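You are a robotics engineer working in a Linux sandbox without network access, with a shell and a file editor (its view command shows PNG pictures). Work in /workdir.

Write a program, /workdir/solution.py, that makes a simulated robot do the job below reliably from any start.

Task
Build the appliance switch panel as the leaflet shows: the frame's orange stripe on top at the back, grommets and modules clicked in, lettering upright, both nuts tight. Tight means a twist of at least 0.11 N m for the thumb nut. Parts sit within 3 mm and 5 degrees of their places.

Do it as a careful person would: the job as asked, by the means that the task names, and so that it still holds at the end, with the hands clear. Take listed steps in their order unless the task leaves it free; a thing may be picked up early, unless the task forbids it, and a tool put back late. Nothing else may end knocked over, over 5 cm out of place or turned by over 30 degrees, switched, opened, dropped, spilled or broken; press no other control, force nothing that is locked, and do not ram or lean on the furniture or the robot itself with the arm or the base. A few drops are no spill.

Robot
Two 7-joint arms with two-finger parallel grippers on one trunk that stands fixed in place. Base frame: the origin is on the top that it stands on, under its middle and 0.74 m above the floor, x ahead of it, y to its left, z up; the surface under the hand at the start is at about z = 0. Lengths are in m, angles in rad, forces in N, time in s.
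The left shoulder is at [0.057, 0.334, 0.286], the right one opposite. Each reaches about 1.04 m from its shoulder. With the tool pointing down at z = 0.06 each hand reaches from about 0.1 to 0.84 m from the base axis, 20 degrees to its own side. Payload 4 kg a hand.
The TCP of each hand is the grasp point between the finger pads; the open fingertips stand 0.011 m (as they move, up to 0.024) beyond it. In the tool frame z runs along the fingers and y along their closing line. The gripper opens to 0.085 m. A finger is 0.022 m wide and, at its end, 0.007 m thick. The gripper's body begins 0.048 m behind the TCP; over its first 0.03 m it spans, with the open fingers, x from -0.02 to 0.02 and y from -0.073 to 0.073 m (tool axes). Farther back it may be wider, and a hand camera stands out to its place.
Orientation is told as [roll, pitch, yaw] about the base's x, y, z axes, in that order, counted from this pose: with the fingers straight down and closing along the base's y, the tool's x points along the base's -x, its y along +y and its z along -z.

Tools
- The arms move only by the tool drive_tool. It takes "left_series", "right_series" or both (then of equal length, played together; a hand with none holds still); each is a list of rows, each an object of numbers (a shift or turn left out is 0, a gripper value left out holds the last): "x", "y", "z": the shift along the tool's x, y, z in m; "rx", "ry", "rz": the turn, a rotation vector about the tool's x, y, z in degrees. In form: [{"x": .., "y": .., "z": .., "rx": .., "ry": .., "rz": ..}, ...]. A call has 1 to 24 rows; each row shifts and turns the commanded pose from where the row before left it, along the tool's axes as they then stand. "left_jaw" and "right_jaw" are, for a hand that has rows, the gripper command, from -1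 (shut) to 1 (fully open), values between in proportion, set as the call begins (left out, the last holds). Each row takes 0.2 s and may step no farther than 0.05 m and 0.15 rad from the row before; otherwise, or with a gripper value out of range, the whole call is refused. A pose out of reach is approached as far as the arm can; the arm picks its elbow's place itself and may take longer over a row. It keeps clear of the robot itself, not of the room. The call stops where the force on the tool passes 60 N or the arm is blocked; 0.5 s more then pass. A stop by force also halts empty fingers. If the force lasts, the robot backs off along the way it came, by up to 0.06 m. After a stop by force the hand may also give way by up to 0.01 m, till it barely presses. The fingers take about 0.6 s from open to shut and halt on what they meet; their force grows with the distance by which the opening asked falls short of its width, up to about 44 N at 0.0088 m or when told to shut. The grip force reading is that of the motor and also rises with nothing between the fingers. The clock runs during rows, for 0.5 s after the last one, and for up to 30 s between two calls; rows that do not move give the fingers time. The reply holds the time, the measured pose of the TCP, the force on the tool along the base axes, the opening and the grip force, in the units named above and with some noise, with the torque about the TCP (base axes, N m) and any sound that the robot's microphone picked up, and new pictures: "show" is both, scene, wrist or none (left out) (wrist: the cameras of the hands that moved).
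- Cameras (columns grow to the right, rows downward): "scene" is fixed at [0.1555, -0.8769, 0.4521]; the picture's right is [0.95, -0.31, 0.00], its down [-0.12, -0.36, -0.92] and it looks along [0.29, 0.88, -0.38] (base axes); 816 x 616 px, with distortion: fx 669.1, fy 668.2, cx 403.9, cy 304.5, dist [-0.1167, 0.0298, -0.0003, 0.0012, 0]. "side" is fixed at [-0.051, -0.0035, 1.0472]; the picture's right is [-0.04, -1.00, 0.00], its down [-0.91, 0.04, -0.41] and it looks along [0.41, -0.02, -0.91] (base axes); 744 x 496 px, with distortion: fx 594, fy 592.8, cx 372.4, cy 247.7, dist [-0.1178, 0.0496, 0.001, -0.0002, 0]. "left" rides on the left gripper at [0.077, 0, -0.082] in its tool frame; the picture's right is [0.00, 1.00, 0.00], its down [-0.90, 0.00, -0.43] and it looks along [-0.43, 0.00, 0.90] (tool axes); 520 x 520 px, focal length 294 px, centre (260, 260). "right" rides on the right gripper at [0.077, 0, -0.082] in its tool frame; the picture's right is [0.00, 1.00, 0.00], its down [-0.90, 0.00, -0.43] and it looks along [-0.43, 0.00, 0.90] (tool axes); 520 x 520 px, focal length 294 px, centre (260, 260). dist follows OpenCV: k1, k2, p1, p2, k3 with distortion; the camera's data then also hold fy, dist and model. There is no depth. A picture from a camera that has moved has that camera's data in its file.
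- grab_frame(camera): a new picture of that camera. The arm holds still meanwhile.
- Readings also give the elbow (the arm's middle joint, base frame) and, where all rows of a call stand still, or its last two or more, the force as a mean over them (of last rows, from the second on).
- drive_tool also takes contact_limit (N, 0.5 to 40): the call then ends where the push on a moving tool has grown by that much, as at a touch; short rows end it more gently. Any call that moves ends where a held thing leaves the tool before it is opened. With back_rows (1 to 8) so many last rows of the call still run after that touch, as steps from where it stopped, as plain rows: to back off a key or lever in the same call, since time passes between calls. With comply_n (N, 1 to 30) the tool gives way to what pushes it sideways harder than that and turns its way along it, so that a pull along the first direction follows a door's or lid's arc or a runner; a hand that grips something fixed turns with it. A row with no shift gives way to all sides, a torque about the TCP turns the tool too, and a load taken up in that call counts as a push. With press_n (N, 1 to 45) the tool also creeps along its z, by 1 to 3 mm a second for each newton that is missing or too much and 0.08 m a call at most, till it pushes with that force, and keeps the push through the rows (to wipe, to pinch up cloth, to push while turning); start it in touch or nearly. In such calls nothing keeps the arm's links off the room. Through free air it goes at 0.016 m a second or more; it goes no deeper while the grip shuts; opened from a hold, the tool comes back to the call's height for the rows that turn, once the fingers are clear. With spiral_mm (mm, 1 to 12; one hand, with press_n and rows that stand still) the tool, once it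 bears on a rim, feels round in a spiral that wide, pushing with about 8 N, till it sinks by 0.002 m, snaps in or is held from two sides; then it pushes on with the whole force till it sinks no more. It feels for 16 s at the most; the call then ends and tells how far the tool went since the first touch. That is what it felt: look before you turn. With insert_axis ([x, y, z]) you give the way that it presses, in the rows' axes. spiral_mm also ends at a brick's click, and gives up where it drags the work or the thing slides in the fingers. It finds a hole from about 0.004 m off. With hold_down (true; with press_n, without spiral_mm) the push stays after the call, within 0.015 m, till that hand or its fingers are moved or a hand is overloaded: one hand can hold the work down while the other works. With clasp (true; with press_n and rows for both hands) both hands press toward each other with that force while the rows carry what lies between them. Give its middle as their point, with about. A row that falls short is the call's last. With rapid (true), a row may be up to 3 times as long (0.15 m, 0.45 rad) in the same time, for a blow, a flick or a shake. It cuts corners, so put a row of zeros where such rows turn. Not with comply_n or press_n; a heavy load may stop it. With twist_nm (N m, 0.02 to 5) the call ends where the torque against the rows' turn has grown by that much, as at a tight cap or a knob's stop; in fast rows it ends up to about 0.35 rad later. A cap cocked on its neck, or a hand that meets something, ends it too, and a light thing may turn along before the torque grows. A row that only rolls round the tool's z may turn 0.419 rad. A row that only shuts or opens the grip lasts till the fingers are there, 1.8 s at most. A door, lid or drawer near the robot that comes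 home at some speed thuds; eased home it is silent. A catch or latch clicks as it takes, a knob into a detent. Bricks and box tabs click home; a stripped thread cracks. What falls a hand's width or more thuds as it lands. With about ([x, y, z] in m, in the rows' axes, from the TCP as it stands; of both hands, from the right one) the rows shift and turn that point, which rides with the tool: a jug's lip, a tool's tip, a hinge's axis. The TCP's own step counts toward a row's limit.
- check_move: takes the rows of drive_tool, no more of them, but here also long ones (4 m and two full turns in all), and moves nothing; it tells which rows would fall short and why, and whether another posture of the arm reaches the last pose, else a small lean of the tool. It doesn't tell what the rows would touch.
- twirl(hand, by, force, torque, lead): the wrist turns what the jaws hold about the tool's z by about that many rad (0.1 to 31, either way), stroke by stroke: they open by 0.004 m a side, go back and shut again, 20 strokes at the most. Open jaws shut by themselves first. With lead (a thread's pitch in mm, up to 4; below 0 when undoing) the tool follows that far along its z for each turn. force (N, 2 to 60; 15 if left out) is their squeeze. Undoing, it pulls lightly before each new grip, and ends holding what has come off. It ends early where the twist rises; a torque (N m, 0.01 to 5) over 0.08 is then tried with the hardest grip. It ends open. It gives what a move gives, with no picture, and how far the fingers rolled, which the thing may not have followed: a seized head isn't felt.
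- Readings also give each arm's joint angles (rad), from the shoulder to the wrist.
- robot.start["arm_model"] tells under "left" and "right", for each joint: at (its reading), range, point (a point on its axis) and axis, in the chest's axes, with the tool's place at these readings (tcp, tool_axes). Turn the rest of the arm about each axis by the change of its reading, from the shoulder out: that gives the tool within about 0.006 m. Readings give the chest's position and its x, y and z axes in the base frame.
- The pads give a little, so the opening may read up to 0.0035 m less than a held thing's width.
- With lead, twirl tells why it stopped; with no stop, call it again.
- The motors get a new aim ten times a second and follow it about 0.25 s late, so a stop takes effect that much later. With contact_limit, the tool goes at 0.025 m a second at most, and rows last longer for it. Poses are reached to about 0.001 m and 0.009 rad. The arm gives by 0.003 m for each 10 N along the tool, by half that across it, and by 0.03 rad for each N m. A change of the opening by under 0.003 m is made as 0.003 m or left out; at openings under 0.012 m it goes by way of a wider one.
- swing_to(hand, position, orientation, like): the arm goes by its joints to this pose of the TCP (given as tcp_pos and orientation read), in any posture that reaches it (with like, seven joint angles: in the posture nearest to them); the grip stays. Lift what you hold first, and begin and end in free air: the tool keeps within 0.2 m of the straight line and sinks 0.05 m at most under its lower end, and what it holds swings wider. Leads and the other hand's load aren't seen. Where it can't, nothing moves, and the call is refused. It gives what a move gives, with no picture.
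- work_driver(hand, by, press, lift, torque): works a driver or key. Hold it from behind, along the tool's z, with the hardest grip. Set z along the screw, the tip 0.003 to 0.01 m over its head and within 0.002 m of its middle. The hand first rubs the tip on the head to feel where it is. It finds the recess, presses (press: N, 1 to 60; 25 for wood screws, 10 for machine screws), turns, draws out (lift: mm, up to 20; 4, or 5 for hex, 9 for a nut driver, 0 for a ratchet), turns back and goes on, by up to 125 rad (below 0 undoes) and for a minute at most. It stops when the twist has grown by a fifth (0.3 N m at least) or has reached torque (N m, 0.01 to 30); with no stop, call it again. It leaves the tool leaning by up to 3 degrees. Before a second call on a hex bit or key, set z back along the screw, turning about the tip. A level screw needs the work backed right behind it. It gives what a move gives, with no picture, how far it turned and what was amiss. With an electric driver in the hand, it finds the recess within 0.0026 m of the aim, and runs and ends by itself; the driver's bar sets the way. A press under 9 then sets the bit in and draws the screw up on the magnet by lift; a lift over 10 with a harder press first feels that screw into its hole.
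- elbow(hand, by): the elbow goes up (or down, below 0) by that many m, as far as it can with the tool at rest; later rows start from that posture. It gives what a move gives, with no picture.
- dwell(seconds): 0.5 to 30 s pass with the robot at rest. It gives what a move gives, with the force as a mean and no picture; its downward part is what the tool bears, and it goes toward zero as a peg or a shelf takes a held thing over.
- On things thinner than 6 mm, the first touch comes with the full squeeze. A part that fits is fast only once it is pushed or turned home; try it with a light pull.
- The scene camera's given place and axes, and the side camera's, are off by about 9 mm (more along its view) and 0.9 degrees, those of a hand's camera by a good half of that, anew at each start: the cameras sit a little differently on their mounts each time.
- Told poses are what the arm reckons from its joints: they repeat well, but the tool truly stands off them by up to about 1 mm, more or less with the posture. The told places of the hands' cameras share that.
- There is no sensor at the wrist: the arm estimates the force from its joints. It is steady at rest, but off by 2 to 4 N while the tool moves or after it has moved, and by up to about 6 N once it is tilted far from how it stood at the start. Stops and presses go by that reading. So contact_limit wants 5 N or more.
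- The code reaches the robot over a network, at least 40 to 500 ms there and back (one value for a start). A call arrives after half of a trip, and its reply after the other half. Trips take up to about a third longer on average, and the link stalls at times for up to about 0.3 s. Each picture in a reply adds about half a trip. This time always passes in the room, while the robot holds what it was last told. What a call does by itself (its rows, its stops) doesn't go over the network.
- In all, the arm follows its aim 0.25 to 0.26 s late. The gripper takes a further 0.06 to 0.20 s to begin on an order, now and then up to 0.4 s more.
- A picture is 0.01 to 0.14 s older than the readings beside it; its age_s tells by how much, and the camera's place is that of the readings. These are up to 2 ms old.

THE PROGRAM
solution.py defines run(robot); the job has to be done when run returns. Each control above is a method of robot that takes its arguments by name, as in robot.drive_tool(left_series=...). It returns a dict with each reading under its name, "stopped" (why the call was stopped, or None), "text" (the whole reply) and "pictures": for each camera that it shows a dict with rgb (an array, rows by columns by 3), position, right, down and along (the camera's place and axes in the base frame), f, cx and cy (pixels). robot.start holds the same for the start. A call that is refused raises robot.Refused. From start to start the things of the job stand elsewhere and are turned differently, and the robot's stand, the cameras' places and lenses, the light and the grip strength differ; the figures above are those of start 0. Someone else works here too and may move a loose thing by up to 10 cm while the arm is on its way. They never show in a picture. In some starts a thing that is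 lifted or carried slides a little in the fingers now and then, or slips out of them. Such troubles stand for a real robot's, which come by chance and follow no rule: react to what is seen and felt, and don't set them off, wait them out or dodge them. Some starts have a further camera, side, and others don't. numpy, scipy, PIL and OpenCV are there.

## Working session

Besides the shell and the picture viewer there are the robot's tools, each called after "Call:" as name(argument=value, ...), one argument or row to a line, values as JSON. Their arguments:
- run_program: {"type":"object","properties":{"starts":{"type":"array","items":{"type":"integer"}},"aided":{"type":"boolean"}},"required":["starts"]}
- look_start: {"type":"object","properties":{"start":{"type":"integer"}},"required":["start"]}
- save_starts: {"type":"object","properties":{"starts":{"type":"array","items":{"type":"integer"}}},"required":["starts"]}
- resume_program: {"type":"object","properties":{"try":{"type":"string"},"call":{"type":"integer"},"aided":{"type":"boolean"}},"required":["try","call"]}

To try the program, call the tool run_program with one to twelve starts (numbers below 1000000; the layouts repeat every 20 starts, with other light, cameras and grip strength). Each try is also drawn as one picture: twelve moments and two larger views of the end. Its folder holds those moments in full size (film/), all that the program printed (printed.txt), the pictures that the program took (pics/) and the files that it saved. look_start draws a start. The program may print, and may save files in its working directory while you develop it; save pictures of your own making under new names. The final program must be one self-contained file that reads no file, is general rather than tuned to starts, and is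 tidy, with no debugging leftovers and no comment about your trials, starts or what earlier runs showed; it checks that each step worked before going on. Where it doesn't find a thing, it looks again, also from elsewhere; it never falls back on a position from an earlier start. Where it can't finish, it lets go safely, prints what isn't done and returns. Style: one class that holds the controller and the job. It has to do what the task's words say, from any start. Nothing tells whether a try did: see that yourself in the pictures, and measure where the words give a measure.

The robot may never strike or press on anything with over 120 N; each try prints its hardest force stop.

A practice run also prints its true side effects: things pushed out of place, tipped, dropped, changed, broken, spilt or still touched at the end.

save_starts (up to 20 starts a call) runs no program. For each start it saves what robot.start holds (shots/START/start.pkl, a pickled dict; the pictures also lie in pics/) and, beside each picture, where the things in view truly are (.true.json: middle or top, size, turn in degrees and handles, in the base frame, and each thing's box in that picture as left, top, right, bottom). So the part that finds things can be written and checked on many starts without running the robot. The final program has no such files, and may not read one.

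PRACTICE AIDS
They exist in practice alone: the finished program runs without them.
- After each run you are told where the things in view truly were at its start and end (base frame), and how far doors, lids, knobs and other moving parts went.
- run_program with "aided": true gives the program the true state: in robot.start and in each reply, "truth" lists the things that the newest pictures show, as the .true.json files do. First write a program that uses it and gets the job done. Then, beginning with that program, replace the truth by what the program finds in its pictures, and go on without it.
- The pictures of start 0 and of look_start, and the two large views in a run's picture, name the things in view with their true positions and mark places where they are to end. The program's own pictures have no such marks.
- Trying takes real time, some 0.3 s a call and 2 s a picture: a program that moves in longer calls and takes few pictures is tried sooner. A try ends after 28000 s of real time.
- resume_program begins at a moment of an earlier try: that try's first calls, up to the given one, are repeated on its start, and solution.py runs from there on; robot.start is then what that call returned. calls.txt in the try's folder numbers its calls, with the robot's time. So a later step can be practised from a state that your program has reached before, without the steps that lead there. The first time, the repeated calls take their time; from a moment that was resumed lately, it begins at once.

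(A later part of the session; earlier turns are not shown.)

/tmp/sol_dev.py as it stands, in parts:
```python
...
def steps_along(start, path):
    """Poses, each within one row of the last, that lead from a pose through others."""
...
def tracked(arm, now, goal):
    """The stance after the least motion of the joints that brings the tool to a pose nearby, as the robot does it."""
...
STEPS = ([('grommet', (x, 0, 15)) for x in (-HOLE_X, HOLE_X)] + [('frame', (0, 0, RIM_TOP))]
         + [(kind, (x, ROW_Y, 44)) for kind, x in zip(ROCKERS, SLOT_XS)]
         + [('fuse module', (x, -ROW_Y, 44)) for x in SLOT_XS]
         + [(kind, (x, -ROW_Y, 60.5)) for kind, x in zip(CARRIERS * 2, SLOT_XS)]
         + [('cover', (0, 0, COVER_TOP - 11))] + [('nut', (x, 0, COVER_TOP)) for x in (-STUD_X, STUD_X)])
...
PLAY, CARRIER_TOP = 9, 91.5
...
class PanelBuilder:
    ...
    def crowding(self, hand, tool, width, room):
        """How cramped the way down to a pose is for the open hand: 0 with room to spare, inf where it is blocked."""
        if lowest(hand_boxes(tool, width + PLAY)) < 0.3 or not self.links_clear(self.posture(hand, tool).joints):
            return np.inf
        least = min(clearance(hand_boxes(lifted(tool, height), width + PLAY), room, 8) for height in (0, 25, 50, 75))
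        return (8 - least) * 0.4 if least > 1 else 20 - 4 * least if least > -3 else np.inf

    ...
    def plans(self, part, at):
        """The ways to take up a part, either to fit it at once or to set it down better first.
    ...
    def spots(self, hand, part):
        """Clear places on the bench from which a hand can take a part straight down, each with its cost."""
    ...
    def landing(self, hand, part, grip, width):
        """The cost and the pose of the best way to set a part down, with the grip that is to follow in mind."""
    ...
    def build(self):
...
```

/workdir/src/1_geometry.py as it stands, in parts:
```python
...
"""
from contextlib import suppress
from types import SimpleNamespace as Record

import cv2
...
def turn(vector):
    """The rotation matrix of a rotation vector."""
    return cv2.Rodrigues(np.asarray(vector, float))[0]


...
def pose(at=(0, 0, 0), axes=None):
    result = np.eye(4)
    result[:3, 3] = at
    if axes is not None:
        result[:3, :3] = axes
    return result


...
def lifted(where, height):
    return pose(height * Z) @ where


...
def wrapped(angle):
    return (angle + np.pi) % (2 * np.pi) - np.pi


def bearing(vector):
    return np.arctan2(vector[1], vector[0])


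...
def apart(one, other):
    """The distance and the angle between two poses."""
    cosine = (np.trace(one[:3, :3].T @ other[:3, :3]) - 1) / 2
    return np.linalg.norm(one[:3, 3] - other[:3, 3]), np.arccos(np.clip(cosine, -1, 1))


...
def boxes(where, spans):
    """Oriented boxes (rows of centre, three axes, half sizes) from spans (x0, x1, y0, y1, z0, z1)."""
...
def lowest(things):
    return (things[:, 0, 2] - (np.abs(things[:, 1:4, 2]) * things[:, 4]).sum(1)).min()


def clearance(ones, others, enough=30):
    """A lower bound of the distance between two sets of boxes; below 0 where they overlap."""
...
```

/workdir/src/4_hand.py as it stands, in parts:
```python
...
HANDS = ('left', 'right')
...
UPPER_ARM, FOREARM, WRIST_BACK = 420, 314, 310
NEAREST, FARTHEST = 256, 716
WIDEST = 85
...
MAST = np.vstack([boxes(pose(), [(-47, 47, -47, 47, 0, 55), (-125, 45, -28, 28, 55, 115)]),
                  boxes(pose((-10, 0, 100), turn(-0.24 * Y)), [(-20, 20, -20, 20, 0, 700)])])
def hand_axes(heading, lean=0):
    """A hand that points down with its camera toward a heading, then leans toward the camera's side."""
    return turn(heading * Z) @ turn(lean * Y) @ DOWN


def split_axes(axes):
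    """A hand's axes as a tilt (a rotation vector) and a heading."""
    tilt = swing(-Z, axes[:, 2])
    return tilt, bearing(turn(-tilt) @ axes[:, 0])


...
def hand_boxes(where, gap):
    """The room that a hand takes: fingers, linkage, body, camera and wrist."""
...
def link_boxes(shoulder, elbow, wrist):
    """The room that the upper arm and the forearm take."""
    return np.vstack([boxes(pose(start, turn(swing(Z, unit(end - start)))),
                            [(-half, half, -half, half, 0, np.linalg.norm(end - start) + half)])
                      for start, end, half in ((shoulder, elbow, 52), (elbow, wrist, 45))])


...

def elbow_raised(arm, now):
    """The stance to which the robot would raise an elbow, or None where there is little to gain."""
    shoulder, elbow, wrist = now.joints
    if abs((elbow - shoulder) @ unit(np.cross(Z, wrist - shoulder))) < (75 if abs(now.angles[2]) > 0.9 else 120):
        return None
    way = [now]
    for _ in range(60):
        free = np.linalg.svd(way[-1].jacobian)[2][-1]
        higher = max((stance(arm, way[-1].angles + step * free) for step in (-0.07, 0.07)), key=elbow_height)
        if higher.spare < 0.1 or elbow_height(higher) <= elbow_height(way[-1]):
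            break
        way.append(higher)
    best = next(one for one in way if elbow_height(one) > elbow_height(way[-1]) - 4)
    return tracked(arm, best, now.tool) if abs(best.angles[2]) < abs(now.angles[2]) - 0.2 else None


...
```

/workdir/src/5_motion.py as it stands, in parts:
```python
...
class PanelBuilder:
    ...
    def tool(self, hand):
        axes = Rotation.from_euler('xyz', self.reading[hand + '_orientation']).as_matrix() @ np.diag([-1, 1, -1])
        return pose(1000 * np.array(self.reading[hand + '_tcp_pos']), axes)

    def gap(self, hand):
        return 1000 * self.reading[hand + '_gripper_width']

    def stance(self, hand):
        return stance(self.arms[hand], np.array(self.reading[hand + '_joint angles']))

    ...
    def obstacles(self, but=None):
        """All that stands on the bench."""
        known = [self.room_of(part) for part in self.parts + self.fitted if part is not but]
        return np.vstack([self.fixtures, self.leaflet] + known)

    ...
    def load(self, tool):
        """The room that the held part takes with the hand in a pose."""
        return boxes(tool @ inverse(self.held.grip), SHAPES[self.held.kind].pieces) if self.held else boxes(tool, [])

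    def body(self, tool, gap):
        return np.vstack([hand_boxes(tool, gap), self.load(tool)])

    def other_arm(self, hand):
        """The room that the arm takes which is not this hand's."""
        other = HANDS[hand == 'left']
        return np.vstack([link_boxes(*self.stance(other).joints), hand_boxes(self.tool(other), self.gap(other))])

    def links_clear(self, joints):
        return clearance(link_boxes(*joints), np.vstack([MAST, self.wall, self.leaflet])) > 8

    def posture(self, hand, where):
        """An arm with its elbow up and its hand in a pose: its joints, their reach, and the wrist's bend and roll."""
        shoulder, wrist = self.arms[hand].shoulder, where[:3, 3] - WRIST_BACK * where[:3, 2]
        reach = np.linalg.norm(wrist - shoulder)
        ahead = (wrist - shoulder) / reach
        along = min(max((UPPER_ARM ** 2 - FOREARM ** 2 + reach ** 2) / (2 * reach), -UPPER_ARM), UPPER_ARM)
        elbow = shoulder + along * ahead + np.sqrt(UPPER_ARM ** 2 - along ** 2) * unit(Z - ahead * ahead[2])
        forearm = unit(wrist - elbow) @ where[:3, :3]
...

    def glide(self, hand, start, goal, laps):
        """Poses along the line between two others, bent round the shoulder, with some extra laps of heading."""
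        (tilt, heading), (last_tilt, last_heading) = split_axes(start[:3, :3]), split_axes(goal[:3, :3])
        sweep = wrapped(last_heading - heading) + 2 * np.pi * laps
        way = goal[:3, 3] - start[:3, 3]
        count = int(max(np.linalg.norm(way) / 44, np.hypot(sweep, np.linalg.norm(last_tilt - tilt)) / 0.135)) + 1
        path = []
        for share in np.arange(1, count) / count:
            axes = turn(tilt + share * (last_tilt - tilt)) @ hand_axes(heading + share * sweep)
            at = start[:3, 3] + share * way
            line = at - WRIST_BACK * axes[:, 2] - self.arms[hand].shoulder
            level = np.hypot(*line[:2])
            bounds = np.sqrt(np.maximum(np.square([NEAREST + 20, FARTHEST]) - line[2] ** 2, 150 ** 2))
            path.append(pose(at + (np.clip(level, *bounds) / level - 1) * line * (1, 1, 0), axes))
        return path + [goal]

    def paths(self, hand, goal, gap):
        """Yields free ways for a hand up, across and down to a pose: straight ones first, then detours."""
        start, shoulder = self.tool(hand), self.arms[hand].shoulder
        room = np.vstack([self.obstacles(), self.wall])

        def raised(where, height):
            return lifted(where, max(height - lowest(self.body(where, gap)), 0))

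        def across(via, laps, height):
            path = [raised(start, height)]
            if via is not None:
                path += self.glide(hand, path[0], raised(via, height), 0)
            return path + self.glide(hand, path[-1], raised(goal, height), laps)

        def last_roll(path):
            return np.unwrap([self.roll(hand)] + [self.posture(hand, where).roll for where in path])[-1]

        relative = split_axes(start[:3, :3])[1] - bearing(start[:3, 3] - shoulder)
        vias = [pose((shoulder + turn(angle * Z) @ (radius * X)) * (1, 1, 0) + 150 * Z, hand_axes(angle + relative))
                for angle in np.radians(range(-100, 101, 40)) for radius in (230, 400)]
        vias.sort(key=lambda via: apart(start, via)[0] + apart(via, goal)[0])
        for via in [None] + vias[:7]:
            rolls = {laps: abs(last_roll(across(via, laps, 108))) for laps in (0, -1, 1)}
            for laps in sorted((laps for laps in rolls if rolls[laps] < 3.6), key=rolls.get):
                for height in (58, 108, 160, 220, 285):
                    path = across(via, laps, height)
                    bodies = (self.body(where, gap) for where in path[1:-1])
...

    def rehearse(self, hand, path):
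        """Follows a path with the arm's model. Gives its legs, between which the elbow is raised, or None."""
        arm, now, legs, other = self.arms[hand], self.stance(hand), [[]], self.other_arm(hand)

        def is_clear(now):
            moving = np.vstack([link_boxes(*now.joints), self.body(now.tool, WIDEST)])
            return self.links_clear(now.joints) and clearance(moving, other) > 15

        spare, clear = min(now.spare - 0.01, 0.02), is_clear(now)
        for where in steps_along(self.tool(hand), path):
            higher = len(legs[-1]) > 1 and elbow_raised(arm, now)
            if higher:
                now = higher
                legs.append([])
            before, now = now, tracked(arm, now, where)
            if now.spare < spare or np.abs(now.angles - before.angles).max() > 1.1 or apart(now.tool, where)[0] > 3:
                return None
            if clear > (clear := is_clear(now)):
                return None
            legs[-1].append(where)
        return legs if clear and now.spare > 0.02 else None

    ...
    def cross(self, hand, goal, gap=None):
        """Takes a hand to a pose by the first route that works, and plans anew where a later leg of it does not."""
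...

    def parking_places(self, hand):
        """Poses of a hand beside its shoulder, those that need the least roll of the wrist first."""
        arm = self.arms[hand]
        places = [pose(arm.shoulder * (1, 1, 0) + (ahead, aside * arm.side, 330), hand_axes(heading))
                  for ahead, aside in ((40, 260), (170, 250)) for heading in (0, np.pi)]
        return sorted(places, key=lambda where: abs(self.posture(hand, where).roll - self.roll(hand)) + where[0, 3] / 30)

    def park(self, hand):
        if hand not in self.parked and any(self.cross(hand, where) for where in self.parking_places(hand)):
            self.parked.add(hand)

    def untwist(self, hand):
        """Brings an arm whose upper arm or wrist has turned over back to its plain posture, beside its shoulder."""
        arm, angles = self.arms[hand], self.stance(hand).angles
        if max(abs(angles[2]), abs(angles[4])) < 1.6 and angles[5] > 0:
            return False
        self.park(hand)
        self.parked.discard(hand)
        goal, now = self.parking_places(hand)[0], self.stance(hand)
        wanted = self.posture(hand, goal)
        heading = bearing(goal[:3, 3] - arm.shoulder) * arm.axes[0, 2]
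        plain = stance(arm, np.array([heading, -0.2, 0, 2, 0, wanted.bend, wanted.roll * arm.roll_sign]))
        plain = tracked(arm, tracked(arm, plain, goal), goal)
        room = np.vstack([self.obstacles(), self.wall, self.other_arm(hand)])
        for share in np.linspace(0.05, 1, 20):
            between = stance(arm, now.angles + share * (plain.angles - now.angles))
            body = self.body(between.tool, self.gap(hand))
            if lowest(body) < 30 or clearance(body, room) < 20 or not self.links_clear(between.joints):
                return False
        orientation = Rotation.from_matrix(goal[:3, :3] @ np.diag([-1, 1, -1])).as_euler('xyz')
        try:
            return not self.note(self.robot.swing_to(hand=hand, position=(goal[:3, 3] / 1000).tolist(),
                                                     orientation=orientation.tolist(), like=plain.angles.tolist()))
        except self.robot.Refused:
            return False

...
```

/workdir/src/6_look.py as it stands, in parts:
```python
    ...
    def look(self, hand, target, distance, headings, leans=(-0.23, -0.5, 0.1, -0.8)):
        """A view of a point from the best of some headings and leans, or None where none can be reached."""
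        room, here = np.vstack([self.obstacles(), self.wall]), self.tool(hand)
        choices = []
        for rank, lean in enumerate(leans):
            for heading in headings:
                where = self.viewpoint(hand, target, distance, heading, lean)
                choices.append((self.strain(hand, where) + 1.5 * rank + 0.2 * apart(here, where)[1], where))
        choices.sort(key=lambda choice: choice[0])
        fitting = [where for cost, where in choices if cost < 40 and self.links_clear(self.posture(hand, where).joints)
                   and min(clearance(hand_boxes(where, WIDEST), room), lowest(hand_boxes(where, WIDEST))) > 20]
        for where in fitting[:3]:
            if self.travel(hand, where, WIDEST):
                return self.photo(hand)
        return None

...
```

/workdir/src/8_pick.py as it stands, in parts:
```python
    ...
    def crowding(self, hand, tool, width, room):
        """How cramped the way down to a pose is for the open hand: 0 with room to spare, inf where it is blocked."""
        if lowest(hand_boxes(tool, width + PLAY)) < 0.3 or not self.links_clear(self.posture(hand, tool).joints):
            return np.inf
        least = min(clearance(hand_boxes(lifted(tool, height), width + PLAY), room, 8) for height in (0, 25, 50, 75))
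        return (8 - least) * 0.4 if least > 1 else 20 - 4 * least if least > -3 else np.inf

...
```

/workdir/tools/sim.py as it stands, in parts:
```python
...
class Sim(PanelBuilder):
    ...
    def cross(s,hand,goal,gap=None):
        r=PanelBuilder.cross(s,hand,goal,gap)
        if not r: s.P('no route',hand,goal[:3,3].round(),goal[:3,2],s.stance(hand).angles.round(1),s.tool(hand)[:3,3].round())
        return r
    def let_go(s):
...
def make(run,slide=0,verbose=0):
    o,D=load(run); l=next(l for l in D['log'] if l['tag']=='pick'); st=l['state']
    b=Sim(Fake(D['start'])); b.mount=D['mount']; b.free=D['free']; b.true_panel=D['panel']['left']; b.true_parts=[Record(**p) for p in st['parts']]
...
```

View /workdir/view/a.png

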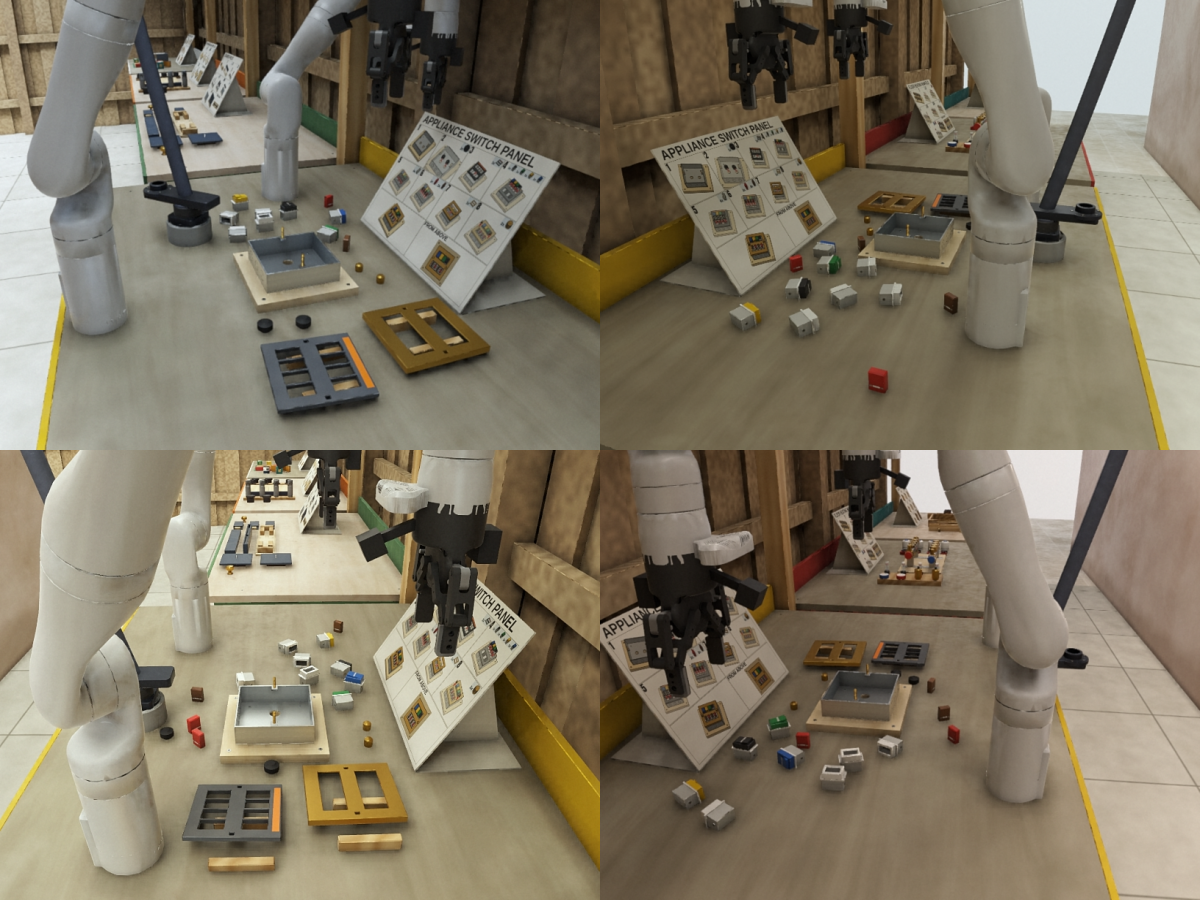

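```bash
cd /workdir; export OMP_NUM_THREADS=1; python3 - <<'E'
p='/workdir/src/4_hand.py'; s=open(p).read()
s=s.replace('''def elbow_raised(arm, now):''','''def to_polar(arm, where):
    """A hand's pose as the wrist's distance and bearing from the shoulder, and the hand's height, roll and tilt."""
    tilt, heading = split_axes(where[:3, :3])
    wrist = where[:3, 3] - WRIST_BACK * where[:3, 2] - arm.shoulder
    angle = bearing(wrist)
    return np.array([np.hypot(*wrist[:2]), angle, where[2, 3], angle - heading, *(turn(-angle * Z) @ tilt)[:2]])


def from_polar(arm, values):
    """The pose for such values, with the wrist kept within the arm's reach."""
    radius, angle, height, roll, *tilt = values
    axes = turn(angle * Z) @ turn([*tilt, 0]) @ hand_axes(-roll)
    rise = height - WRIST_BACK * axes[2, 2] - arm.shoulder[2]
    radius = np.clip(radius, *np.sqrt(np.maximum(np.square([NEAREST + 8, FARTHEST]) - rise ** 2, 150 ** 2)))
    return pose(arm.shoulder + turn(angle * Z) @ (radius, 0, rise) + WRIST_BACK * axes[:, 2], axes)


def arc(arm, start, end):
    """Poses about a row apart from one set of polar values to another."""
    coarse = [from_polar(arm, values) for values in np.linspace(start, end, 5)]
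    rows = 4 * (np.array([apart(*pair) for pair in zip(coarse, coarse[1:])]) / (44, 0.135)).max()
    return [from_polar(arm, values) for values in np.linspace(start, end, int(rows) + 2)[1:]]


def elbow_raised(arm, now):''')
open(p,'w').write(s)

p='/workdir/src/5_motion.py'; s=open(p).read()
a=s.index('    def glide'); b=s.index('    def rehearse')
s=s[:a]+'''    def paths(self, hand, goal, gap):
        """Yields free ways for a hand up, round and down to a pose: direct ones first, then with the arm drawn in."""
        arm, start, room = self.arms[hand], self.tool(hand), np.vstack([self.obstacles(), self.wall])
        change = self.posture(hand, goal).roll - self.roll(hand)
        for laps, widest in product((0, -np.sign(change)), (None, 420, 300, 190)):
            for height in (58, 108, 160, 220, 285):
                ends = [lifted(where, max(height - lowest(self.body(where, gap)), 0)) for where in (start, goal)]
                first, last = (to_polar(arm, where) for where in ends)
                last[3] = first[3] + change + wrapped(last[3] - first[3] - change) + 2 * np.pi * laps
                drawn = [np.array([min(end[0], widest), end[1], height + 50, end[3] + (other[3] - end[3]) / 4, 0, 0])
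                         for end, other in ((first, last), (last, first)) if widest]
                stops = [first, *drawn, last]
                across = [where for pair in zip(stops, stops[1:]) for where in arc(arm, *pair)]
                bodies = (self.body(where, gap) for where in across[:-1])
                if all(lowest(body) > 25 and clearance(body, room) > 12 for body in bodies):
                    yield [ends[0], *across[:-1], across[-1] if apart(ends[1], goal)[0] > 20 else goal, goal]
                    break

'''+s[b:]
a=s.index('    def parking_places'); b=s.index('    def untwist')
s=s[:a]+'''    def parking_places(self, hand):
        """Poses of a hand on its own side that are well clear of the wall; none while the wall's place is unknown."""
        arm, roll = self.arms[hand], np.clip(self.roll(hand), -2, 2)
        places = [from_polar(arm, (370, angle * arm.side, 220, roll, 0, 0)) for angle in (1.1, 1.6, 2.1)]
        return [where for where in places
                if len(self.wall) and clearance(hand_boxes(where, WIDEST), self.wall, 100) > 90]

    def park(self, hand):
        if hand not in self.parked and any(self.cross(hand, where) for where in self.parking_places(hand)):
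            self.parked.add(hand)

'''+s[b:]
s=s.replace('''        if max(abs(angles[2]), abs(angles[4])) < 1.6 and angles[5] > 0:
            return False
        self.park(hand)
        self.parked.discard(hand)
        goal, now = self.parking_places(hand)[0], self.stance(hand)
''','''        if max(abs(angles[2]), abs(angles[4])) < 1.6 and angles[5] > 0 or not self.parking_places(hand):
            return False
        self.cross(hand, self.parking_places(hand)[0])
        goal, now = self.parking_places(hand)[0], self.stance(hand)
''')
s=s.replace("np.array([heading, -0.2, 0, 2, 0, wanted.bend","np.array([heading, 0.3, 0, 1.8, 0, wanted.bend")
s=s.replace('''    def links_clear(self, joints):
        return clearance(link_boxes(*joints), np.vstack([MAST, self.wall, self.leaflet])) > 8
''','''    def links_clear(self, joints):
        return clearance(link_boxes(*joints), np.vstack([MAST, self.wall, self.leaflet])) > 8

    def has_room(self, hand, where):
        """Whether an arm with its hand in a pose keeps clear of the room and of the other arm, once that is parked."""
        joints, other = self.posture(hand, where).joints, self.arms[HANDS[hand == 'left']]
        upper_arm = boxes(pose(other.shoulder), [(-70, 70, -70, 70, 0, UPPER_ARM)])
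        moving = np.vstack([link_boxes(*joints), hand_boxes(where, WIDEST)])
        return self.links_clear(joints) and clearance(moving, upper_arm) > 15
''')
open(p,'w').write(s)
p='/workdir/src/1_geometry.py'; s=open(p).read()
s=s.replace("from contextlib import suppress\n","from contextlib import suppress\nfrom itertools import product\n"); open(p,'w').write(s)
p='/workdir/src/6_look.py'; s=open(p).read()
s=s.replace("self.links_clear(self.posture(hand, where).joints)","self.has_room(hand, where)"); open(p,'w').write(s)
p='/workdir/src/8_pick.py'; s=open(p).read()
s=s.replace("self.links_clear(self.posture(hand, tool).joints)","self.has_room(hand, tool)"); open(p,'w').write(s)
E
python3 - <<'E'
import json,glob
for n in range(20):
    f=glob.glob(f'/workdir/shots/{n}/pics/*scene*.true.json')
    t=json.load(open(f[0])); t=t if isinstance(t,list) else t.get('things',t)
    print(n,[(x['name'],x['centre'][2],x['tilt']) for x in t if 'frame' in x['name'] or 'cover' in x['name']])
E
timeout 550 python3 tools/sim.py 0 0 016_start6 016_start9 016_start2 2>&1 | cut -c1-190 | head -70
```

```text
0 [('grid frame', 0.018, 0), ('brass cover plate', 0.017, 0)]
1 [('grid frame', 0.012, 6), ('brass cover plate', 0.017, 0)]
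2 [('grid frame', 0.018, 0), ('brass cover plate', 0.017, 0)]
3 [('grid frame', 0.018, 0), ('brass cover plate', 0.017, 0)]
4 [('grid frame', 0.018, 0), ('brass cover plate', 0.017, 0)]
5 [('grid frame', 0.016, 10), ('brass cover plate', 0.015, 7)]
6 [('grid frame', 0.018, 0), ('brass cover plate', 0.017, 0)]
7 [('grid frame', 0.017, 8), ('brass cover plate', 0.017, 0)]
8 [('grid frame', 0.018, 0), ('brass cover plate', 0.017, 0)]
9 [('grid frame', 0.018, 0), ('brass cover plate', 0.017, 0)]
10 [('grid frame', 0.018, 0), ('brass cover plate', 0.017, 0)]
11 [('grid frame', 0.018, 0), ('brass cover plate', 0.017, 0)]
12 [('grid frame', 0.012, 7), ('brass cover plate', 0.017, 0)]
13 [('grid frame', 0.018, 0), ('brass cover plate', 0.017, 0)]
14 [('grid frame', 0.014, 9), ('brass cover plate', 0.017, 0)]
15 [('grid frame', 0.014, 7), ('brass cover plate', 0.017, 0)]
16 [('grid frame', 0.018, 0), ('brass cover plate', 0.017, 0)]
17 [('grid frame', 0.018, 0), ('brass cover plate', 0.017, 0)]
18 [('grid frame', 0.018, 0), ('brass cover plate', 0.017, 0)]
19 [('grid frame', 0.018, 0), ('brass cover plate', 0.017, 0)]
== 016_start6 18 parts
   37 no route left [407. -12. 246.] [-0.18 -0.14 -0.97] [ 1.1 -0.6  1.8  1.9  0.6  1.2  1.4] [228. 660. 220.]
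  133 surveyed
  424 no route right [276. 195.  92.] [ 0.83 -0.   -0.55] [ 0.7  1.1 -0.3  1.1 -0.2  1.2 -0.9] [343. 149.  27.]
  601 no route right [210. 293. 120.] [ 0.    0.01 -1.  ] [ 1.1  0.5  0.4  1.8 -0.2  0.9  0.9] [335.  -2. 150.]
Trying again, since the right hand found no way to the red carrier.
  654 no route right [210. 293. 120.] [ 0.    0.01 -1.  ] [-0.6  0.3  0.7  1.9 -0.2  1.   1.1] [ 228. -660.  220.]
Trying again, since the right hand found no way to the red carrier.
  654 no route right [210. 293. 120.] [ 0.    0.01 -1.  ] [-0.6  0.3  0.7  1.9 -0.2  1.   1.1] [ 228. -660.  220.]
Trying again, since the right hand found no way to the red carrier.
The panel is built.
   fitted 18 t 761 picks 28 {'calls': 308, 'rows': 1812, 'elbow': 21, 'swing': 1, 'short': 0} cpu 11
== 016_start9 18 parts
    5 no route left [-127.  649.  220.] [ 0.  0. -1.] [-0.5  0.3 -0.8  1.6  0.2  1.3  2.9] [448. 308. 299.]
    9 no route left [-127.  649.  220.] [ 0.  0. -1.] [-0.5  0.3 -0.8  1.6  0.2  1.3  2.9] [448. 308. 299.]
   12 no route left [-127.  649.  220.] [ 0.  0. -1.] [-0.5  0.3 -0.8  1.6  0.2  1.3  2.9] [448. 308. 299.]
   17 no route left [-127.  649.  220.] [ 0.  0. -1.] [-0.5  0.3 -0.8  1.6  0.2  1.3  2.9] [448. 308. 299.]
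   22 no route left [-127.  649.  220.] [ 0.  0. -1.] [-0.5  0.3 -0.8  1.6  0.2  1.3  2.9] [448. 308. 299.]
   33 no route left [334. -40. 257.] [-0.23 -0.02 -0.97] [-0.5  0.3 -0.8  1.6  0.2  1.3  2.9] [448. 308. 299.]
   33 no route left [335. -60. 257.] [-0.22  0.07 -0.97] [-0.5  0.3 -0.8  1.6  0.2  1.3  2.9] [448. 308. 299.]
  113 no route left [119. 202. 143.] [-0.02  0.48 -0.88] [ 0.1 -0.5  1.8  1.9  0.6  1.2  1.4] [-127.  649.  220.]
  120 no route left [119. 202. 143.] [-0.02  0.48 -0.88] [-2.1  0.2 -0.   1.9  0.   1.   1. ] [-127.  649.  220.]
  134 surveyed
  564 no route left [  10. -155.  124.] [ 0.  0. -1.] [ 0.9  1.3 -0.6  1.1 -0.3  1.6  2.2] [  24. -160.   87.]
Trying again, since the left hand found no way to the fuse module.
Stopped, since no hand can take the fuse module. Not fitted: fuse module, brown carrier, red carrier, brown carrier, red carrier, cover, nut, nut
   fitted 10 t 596 picks 19 {'calls': 233, 'rows': 1505, 'elbow': 10, 'swing': 1, 'short': 0} cpu 10
== 016_start2 18 parts
  129 surveyed
  606 no route right [-25. 160. 124.] [ 0.  0. -1.] [ 1.2  1.2 -0.1  1.1 -0.7  1.6  2.5] [-11. 165.  87.]
Trying again, since the right hand found no way to the fuse module.
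  607 no route right [-25. 160. 124.] [ 0.  0. -1.] [ 1.2  1.2 -0.2  1.1 -0.7  1.7  2.4] [-11. 165. 130.]
Trying again, since the right hand found no way to the fuse module.
  607 no route right [-25. 160. 114.] [ 0.  0. -1.] [ 1.2  1.2 -0.2  1.1 -0.7  1.7  2.4] [-11. 165. 130.]
Trying again, since the right hand found no way to the fuse module.
The panel is built.
   fitted 18 t 862 picks 34 {'calls': 361, 'rows': 2093, 'elbow': 16, 'swing': 0, 'short': 0} cpu 12
```

```bash
cd /workdir; export OMP_NUM_THREADS=1; python3 - <<'E'
p='/workdir/tools/sim.py'; s=open(p).read()
s=s.replace('''s.tool(hand)[:3,3].round())
        return r''','''s.tool(hand)[:3,3].round(),s.why(hand,goal,gap))
        return r
    def why(s,hand,goal,gap):
        out=[]; arm=s.arms[hand]; other=s.other_arm(hand)
        for path in s.paths(hand,goal,max(s.gap(hand),gap or 0)):
            now=s.stance(hand); st=steps_along(s.tool(hand),path); was=False; r='ok?'; n=0
            for k,W in enumerate(st):
                h=n>1 and elbow_raised(arm,now); n+=1
                if h: now=h; n=1
                bf,now=now,tracked(arm,now,W); L=link_boxes(*now.joints)
                bad='mast' if clearance(L,MAST)<=8 else 'wall' if clearance(L,s.wall)<=8 else 'leaf' if clearance(L,s.leaflet)<=8 else 'arm' if clearance(np.vstack([L,s.body(now.tool,WIDEST)]),other)<=15 else ''
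                if now.spare<0.02: r='q%d'%(1+np.minimum(now.angles-arm.limits[0],arm.limits[1]-now.angles).argmin()); break
                if np.abs(now.angles-bf.angles).max()>1.1 or apart(now.tool,W)[0]>3: r='jump'; break
                if bad and (was or k==len(st)-1): r=bad; break
                was=not bad
            out.append('%s@%d/%d'%(r,k,len(st)))
        return ' '.join(out)''')
open(p,'w').write(s)
p='/workdir/src/5_motion.py'; s=open(p).read()
s=s.replace("for angle in (1.1, 1.6, 2.1)]","for angle in (1.5, 2.0, 2.4)]"); open(p,'w').write(s)
E
timeout 550 python3 tools/sim.py 0 0 016_start6 016_start9 016_start2 2>&1 | cut -c1-230 | head -70
```

```text
== 016_start6 18 parts
   38 no route left [407. -12. 246.] [-0.18 -0.14 -0.97] [ 0.7 -0.6  1.7  1.9  0.6  1.2  1.3] [ 86. 699. 220.] q1@25/28 q1@26/29 q1@26/28 q1@29/31 q7@26/35 q1@29/47 q1@25/42 q1@23/38
  144 surveyed
The panel is built.
   fitted 18 t 761 picks 24 {'calls': 302, 'rows': 1832, 'elbow': 23, 'swing': 1, 'short': 0} cpu 11
== 016_start9 18 parts
    5 no route left [-213.  580.  220.] [ 0.  0. -1.] [-0.5  0.3 -0.8  1.6  0.2  1.3  2.9] [448. 308. 299.] q7@5/35
    9 no route left [-213.  580.  220.] [ 0.  0. -1.] [-0.5  0.3 -0.8  1.6  0.2  1.3  2.9] [448. 308. 299.] q7@5/35
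   12 no route left [-213.  580.  220.] [ 0.  0. -1.] [-0.5  0.3 -0.8  1.6  0.2  1.3  2.9] [448. 308. 299.] q7@5/35
   17 no route left [-213.  580.  220.] [ 0.  0. -1.] [-0.5  0.3 -0.8  1.6  0.2  1.3  2.9] [448. 308. 299.] q7@5/35
   22 no route left [-213.  580.  220.] [ 0.  0. -1.] [-0.5  0.3 -0.8  1.6  0.2  1.3  2.9] [448. 308. 299.] q7@5/35
   37 no route left [334. -40. 257.] [-0.23 -0.02 -0.97] [-0.5  0.3 -0.8  1.6  0.2  1.3  2.9] [448. 308. 299.] q7@4/18
   37 no route left [335. -60. 257.] [-0.22  0.07 -0.97] [-0.5  0.3 -0.8  1.6  0.2  1.3  2.9] [448. 308. 299.] q7@4/19
  132 no route left [119. 202. 143.] [-0.02  0.48 -0.88] [-0.2 -0.6  1.8  1.9  0.6  1.2  1.4] [-213.  580.  220.] q7@35/38 wall@24/45
  139 no route left [119. 202. 143.] [-0.02  0.48 -0.88] [-2.4  0.2 -0.   1.9  0.   1.   0.9] [-213.  580.  220.] mast@33/35 q7@43/50
  156 surveyed
  595 no route left [  10. -155.  124.] [ 0.  0. -1.] [ 1.   1.3 -0.4  1.1 -0.5  1.6  2.4] [  24. -160.   87.] arm@4/12 q7@12/55 q7@9/53 q7@13/61
Trying again, since the left hand found no way to the fuse module.
Stopped, since no hand can take the fuse module. Not fitted: fuse module, brown carrier, red carrier, brown carrier, red carrier, cover, nut, nut
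   fitted 10 t 629 picks 19 {'calls': 240, 'rows': 1589, 'elbow': 15, 'swing': 1, 'short': 0} cpu 11
== 016_start2 18 parts
  138 surveyed
  627 no route right [-25. 160. 124.] [ 0.  0. -1.] [ 1.2  1.2 -0.1  1.1 -0.7  1.7  2.5] [-11. 165.  87.] arm@5/15 q7@12/58
Trying again, since the right hand found no way to the fuse module.
  628 no route right [-25. 160. 124.] [ 0.  0. -1.] [ 1.2  1.1 -0.1  1.1 -0.7  1.7  2.4] [-11. 165. 130.] mast@31/36 mast@31/34 q7@12/34
Trying again, since the right hand found no way to the fuse module.
  628 no route right [-25. 160. 114.] [ 0.  0. -1.] [ 1.2  1.1 -0.1  1.1 -0.7  1.7  2.4] [-11. 165. 130.] arm@7/23 q7@11/45 q7@11/46
Trying again, since the right hand found no way to the fuse module.
The panel is built.
   fitted 18 t 892 picks 34 {'calls': 363, 'rows': 2165, 'elbow': 23, 'swing': 0, 'short': 0} cpu 13
```

```bash
cd /workdir; export OMP_NUM_THREADS=1; python3 - <<'E'
p='/workdir/src/5_motion.py'; s=open(p).read()
s=s.replace('''                drawn = [np.array([min(end[0], widest), end[1], height + 50, end[3] + (other[3] - end[3]) / 4, 0, 0])
                         for end, other in ((first, last), (last, first)) if widest]
                stops = [first, *drawn, last]
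''','''                stops = [first, last]
                if widest:
                    rolls = np.array([self.roll(hand), self.roll(hand) + change])
                    eased = np.array(stops) - np.outer(rolls - rolls.clip(-2, 2), np.eye(6)[3])
                    drawn = [(min(end[0], widest), end[1], height + 50, end[3], 0, 0) for end in eased]
                    stops = [first, eased[0], *drawn, last]
''')
open(p,'w').write(s)
E
cat > /tmp/a.py <<'E'
exec(open('/workdir/tools/sim.py').read().split("if __name__")[0])
b=make('016_start9'); b.build()
for p in b.parts: print(p.kind,p.where[:3,3].round(),p.where[:3,2].round(2))
part=[p for p in b.parts if p.kind=='fuse module'][0]
pl=sorted(b.plans(part,STEPS[10][1]),key=lambda p:p.cost+p.ahead)
for p in pl[:14]:
    room=b.obstacles(part)
    print(p.hand,p.direct,'%.1f'%p.cost,p.ahead,p.tool[:3,0],p.tool[:3,2],'room',b.has_room(p.hand,p.tool),b.links_clear(b.posture(p.hand,p.tool).joints),'crowd',b.crowding(p.hand,p.tool,p.width,room),'low %.1f'%lowest(hand_boxes(p.tool,p.width+PLAY)),b.landing(p.hand,part,p.grip,p.width)[0])
print(len(b.spots('right',part)),len(b.spots('left',part)))
E
python3 /tmp/a.py | cut -c1-220
```

```text
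    5 no route left [-213.  580.  220.] [ 0.  0. -1.] [-0.5  0.3 -0.8  1.6  0.2  1.3  2.9] [448. 308. 299.] 
    9 no route left [-213.  580.  220.] [ 0.  0. -1.] [-0.5  0.3 -0.8  1.6  0.2  1.3  2.9] [448. 308. 299.] 
   12 no route left [-213.  580.  220.] [ 0.  0. -1.] [-0.5  0.3 -0.8  1.6  0.2  1.3  2.9] [448. 308. 299.] 
   17 no route left [-213.  580.  220.] [ 0.  0. -1.] [-0.5  0.3 -0.8  1.6  0.2  1.3  2.9] [448. 308. 299.] 
   22 no route left [-213.  580.  220.] [ 0.  0. -1.] [-0.5  0.3 -0.8  1.6  0.2  1.3  2.9] [448. 308. 299.] 
   37 no route left [334. -40. 257.] [-0.23 -0.02 -0.97] [-0.5  0.3 -0.8  1.6  0.2  1.3  2.9] [448. 308. 299.] 
   37 no route left [335. -60. 257.] [-0.22  0.07 -0.97] [-0.5  0.3 -0.8  1.6  0.2  1.3  2.9] [448. 308. 299.] 
  132 no route left [119. 202. 143.] [-0.02  0.48 -0.88] [-0.2 -0.6  1.7  1.9  0.7  1.2  1.3] [-213.  580.  220.] q7@31/33 wall@29/63
  139 no route left [119. 202. 143.] [-0.02  0.48 -0.88] [-2.4  0.2 -0.   1.9  0.   1.   0.8] [-213.  580.  220.] mast@29/33 q7@40/72
  157 surveyed
Stopped, since no hand can take the fuse module. Not fitted: fuse module, brown carrier, red carrier, brown carrier, red carrier, cover, nut, nut
brown carrier [214.  34.   0.] [-0. -0.  1.]
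brown carrier [338. 104.  -0.] [-0.01 -0.01  1.  ]
nut [394.  30.   0.] [-0. -0.  1.]
nut [445.   7.   0.] [-0.  0.  1.]
fuse module [110.  25.  11.] [-0.55  0.83  0.08]
red carrier [206. 316.  -0.] [-0.   -0.01  1.  ]
red carrier [-76.  93.   0.] [ 0. -0.  1.]
cover [ 563. -138.    9.] [ 0.05 -0.04  1.  ]
right False 8.1 0 [-0.52  0.78 -0.34] [ 0.19 -0.29 -0.94] room True True crowd inf low 3.9 2.172839318429581
right False 8.2 0 [-0.48  0.72 -0.5 ] [ 0.27 -0.42 -0.87] room False True crowd inf low 3.8 1.7617565326595481
right False 10.3 0 [ 0.42 -0.64  0.64] [ 0.35 -0.54 -0.76] room False True crowd inf low 3.6 1.432396008632323
right False 11.8 0 [ 0.3  -0.45  0.84] [ 0.46 -0.7  -0.54] room False False crowd inf low 3.3 1.0143462810457768
right False 7.9 9 [ 0.55 -0.83 -0.  ] [-0. -0. -1.] room True True crowd inf low 7.0 inf
right False 7.9 9 [-0.55  0.83  0.  ] [-0. -0. -1.] room True True crowd inf low 7.0 inf
left False 8.1 9 [ 0.52 -0.78 -0.34] [-0.19  0.28 -0.94] room True True crowd inf low 3.9 inf
left False 8.2 9 [ 0.48 -0.73 -0.5 ] [-0.28  0.41 -0.87] room True True crowd 30.9357382430822 low 3.8 inf
right False 8.8 9 [ 0.48 -0.73 -0.5 ] [-0.28  0.41 -0.87] room True True crowd 30.9357382430822 low 3.8 inf
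left False 9.1 9 [ 0.55 -0.83 -0.  ] [-0. -0. -1.] room True True crowd inf low 7.0 inf
right False 9.2 9 [ 0.52 -0.78  0.34] [ 0.19 -0.29 -0.94] room True True crowd inf low 3.9 inf
right False 9.5 9 [ 0.52 -0.78 -0.34] [-0.19  0.28 -0.94] room True True crowd inf low 3.9 inf
right False 9.5 9 [-0.52  0.78  0.34] [-0.19  0.28 -0.94] room True True crowd inf low 3.9 inf
right False 9.7 9 [ 0.55 -0.83 -0.  ] [-0. -0. -1.] room True True crowd inf low 13.9 inf
20 50
```

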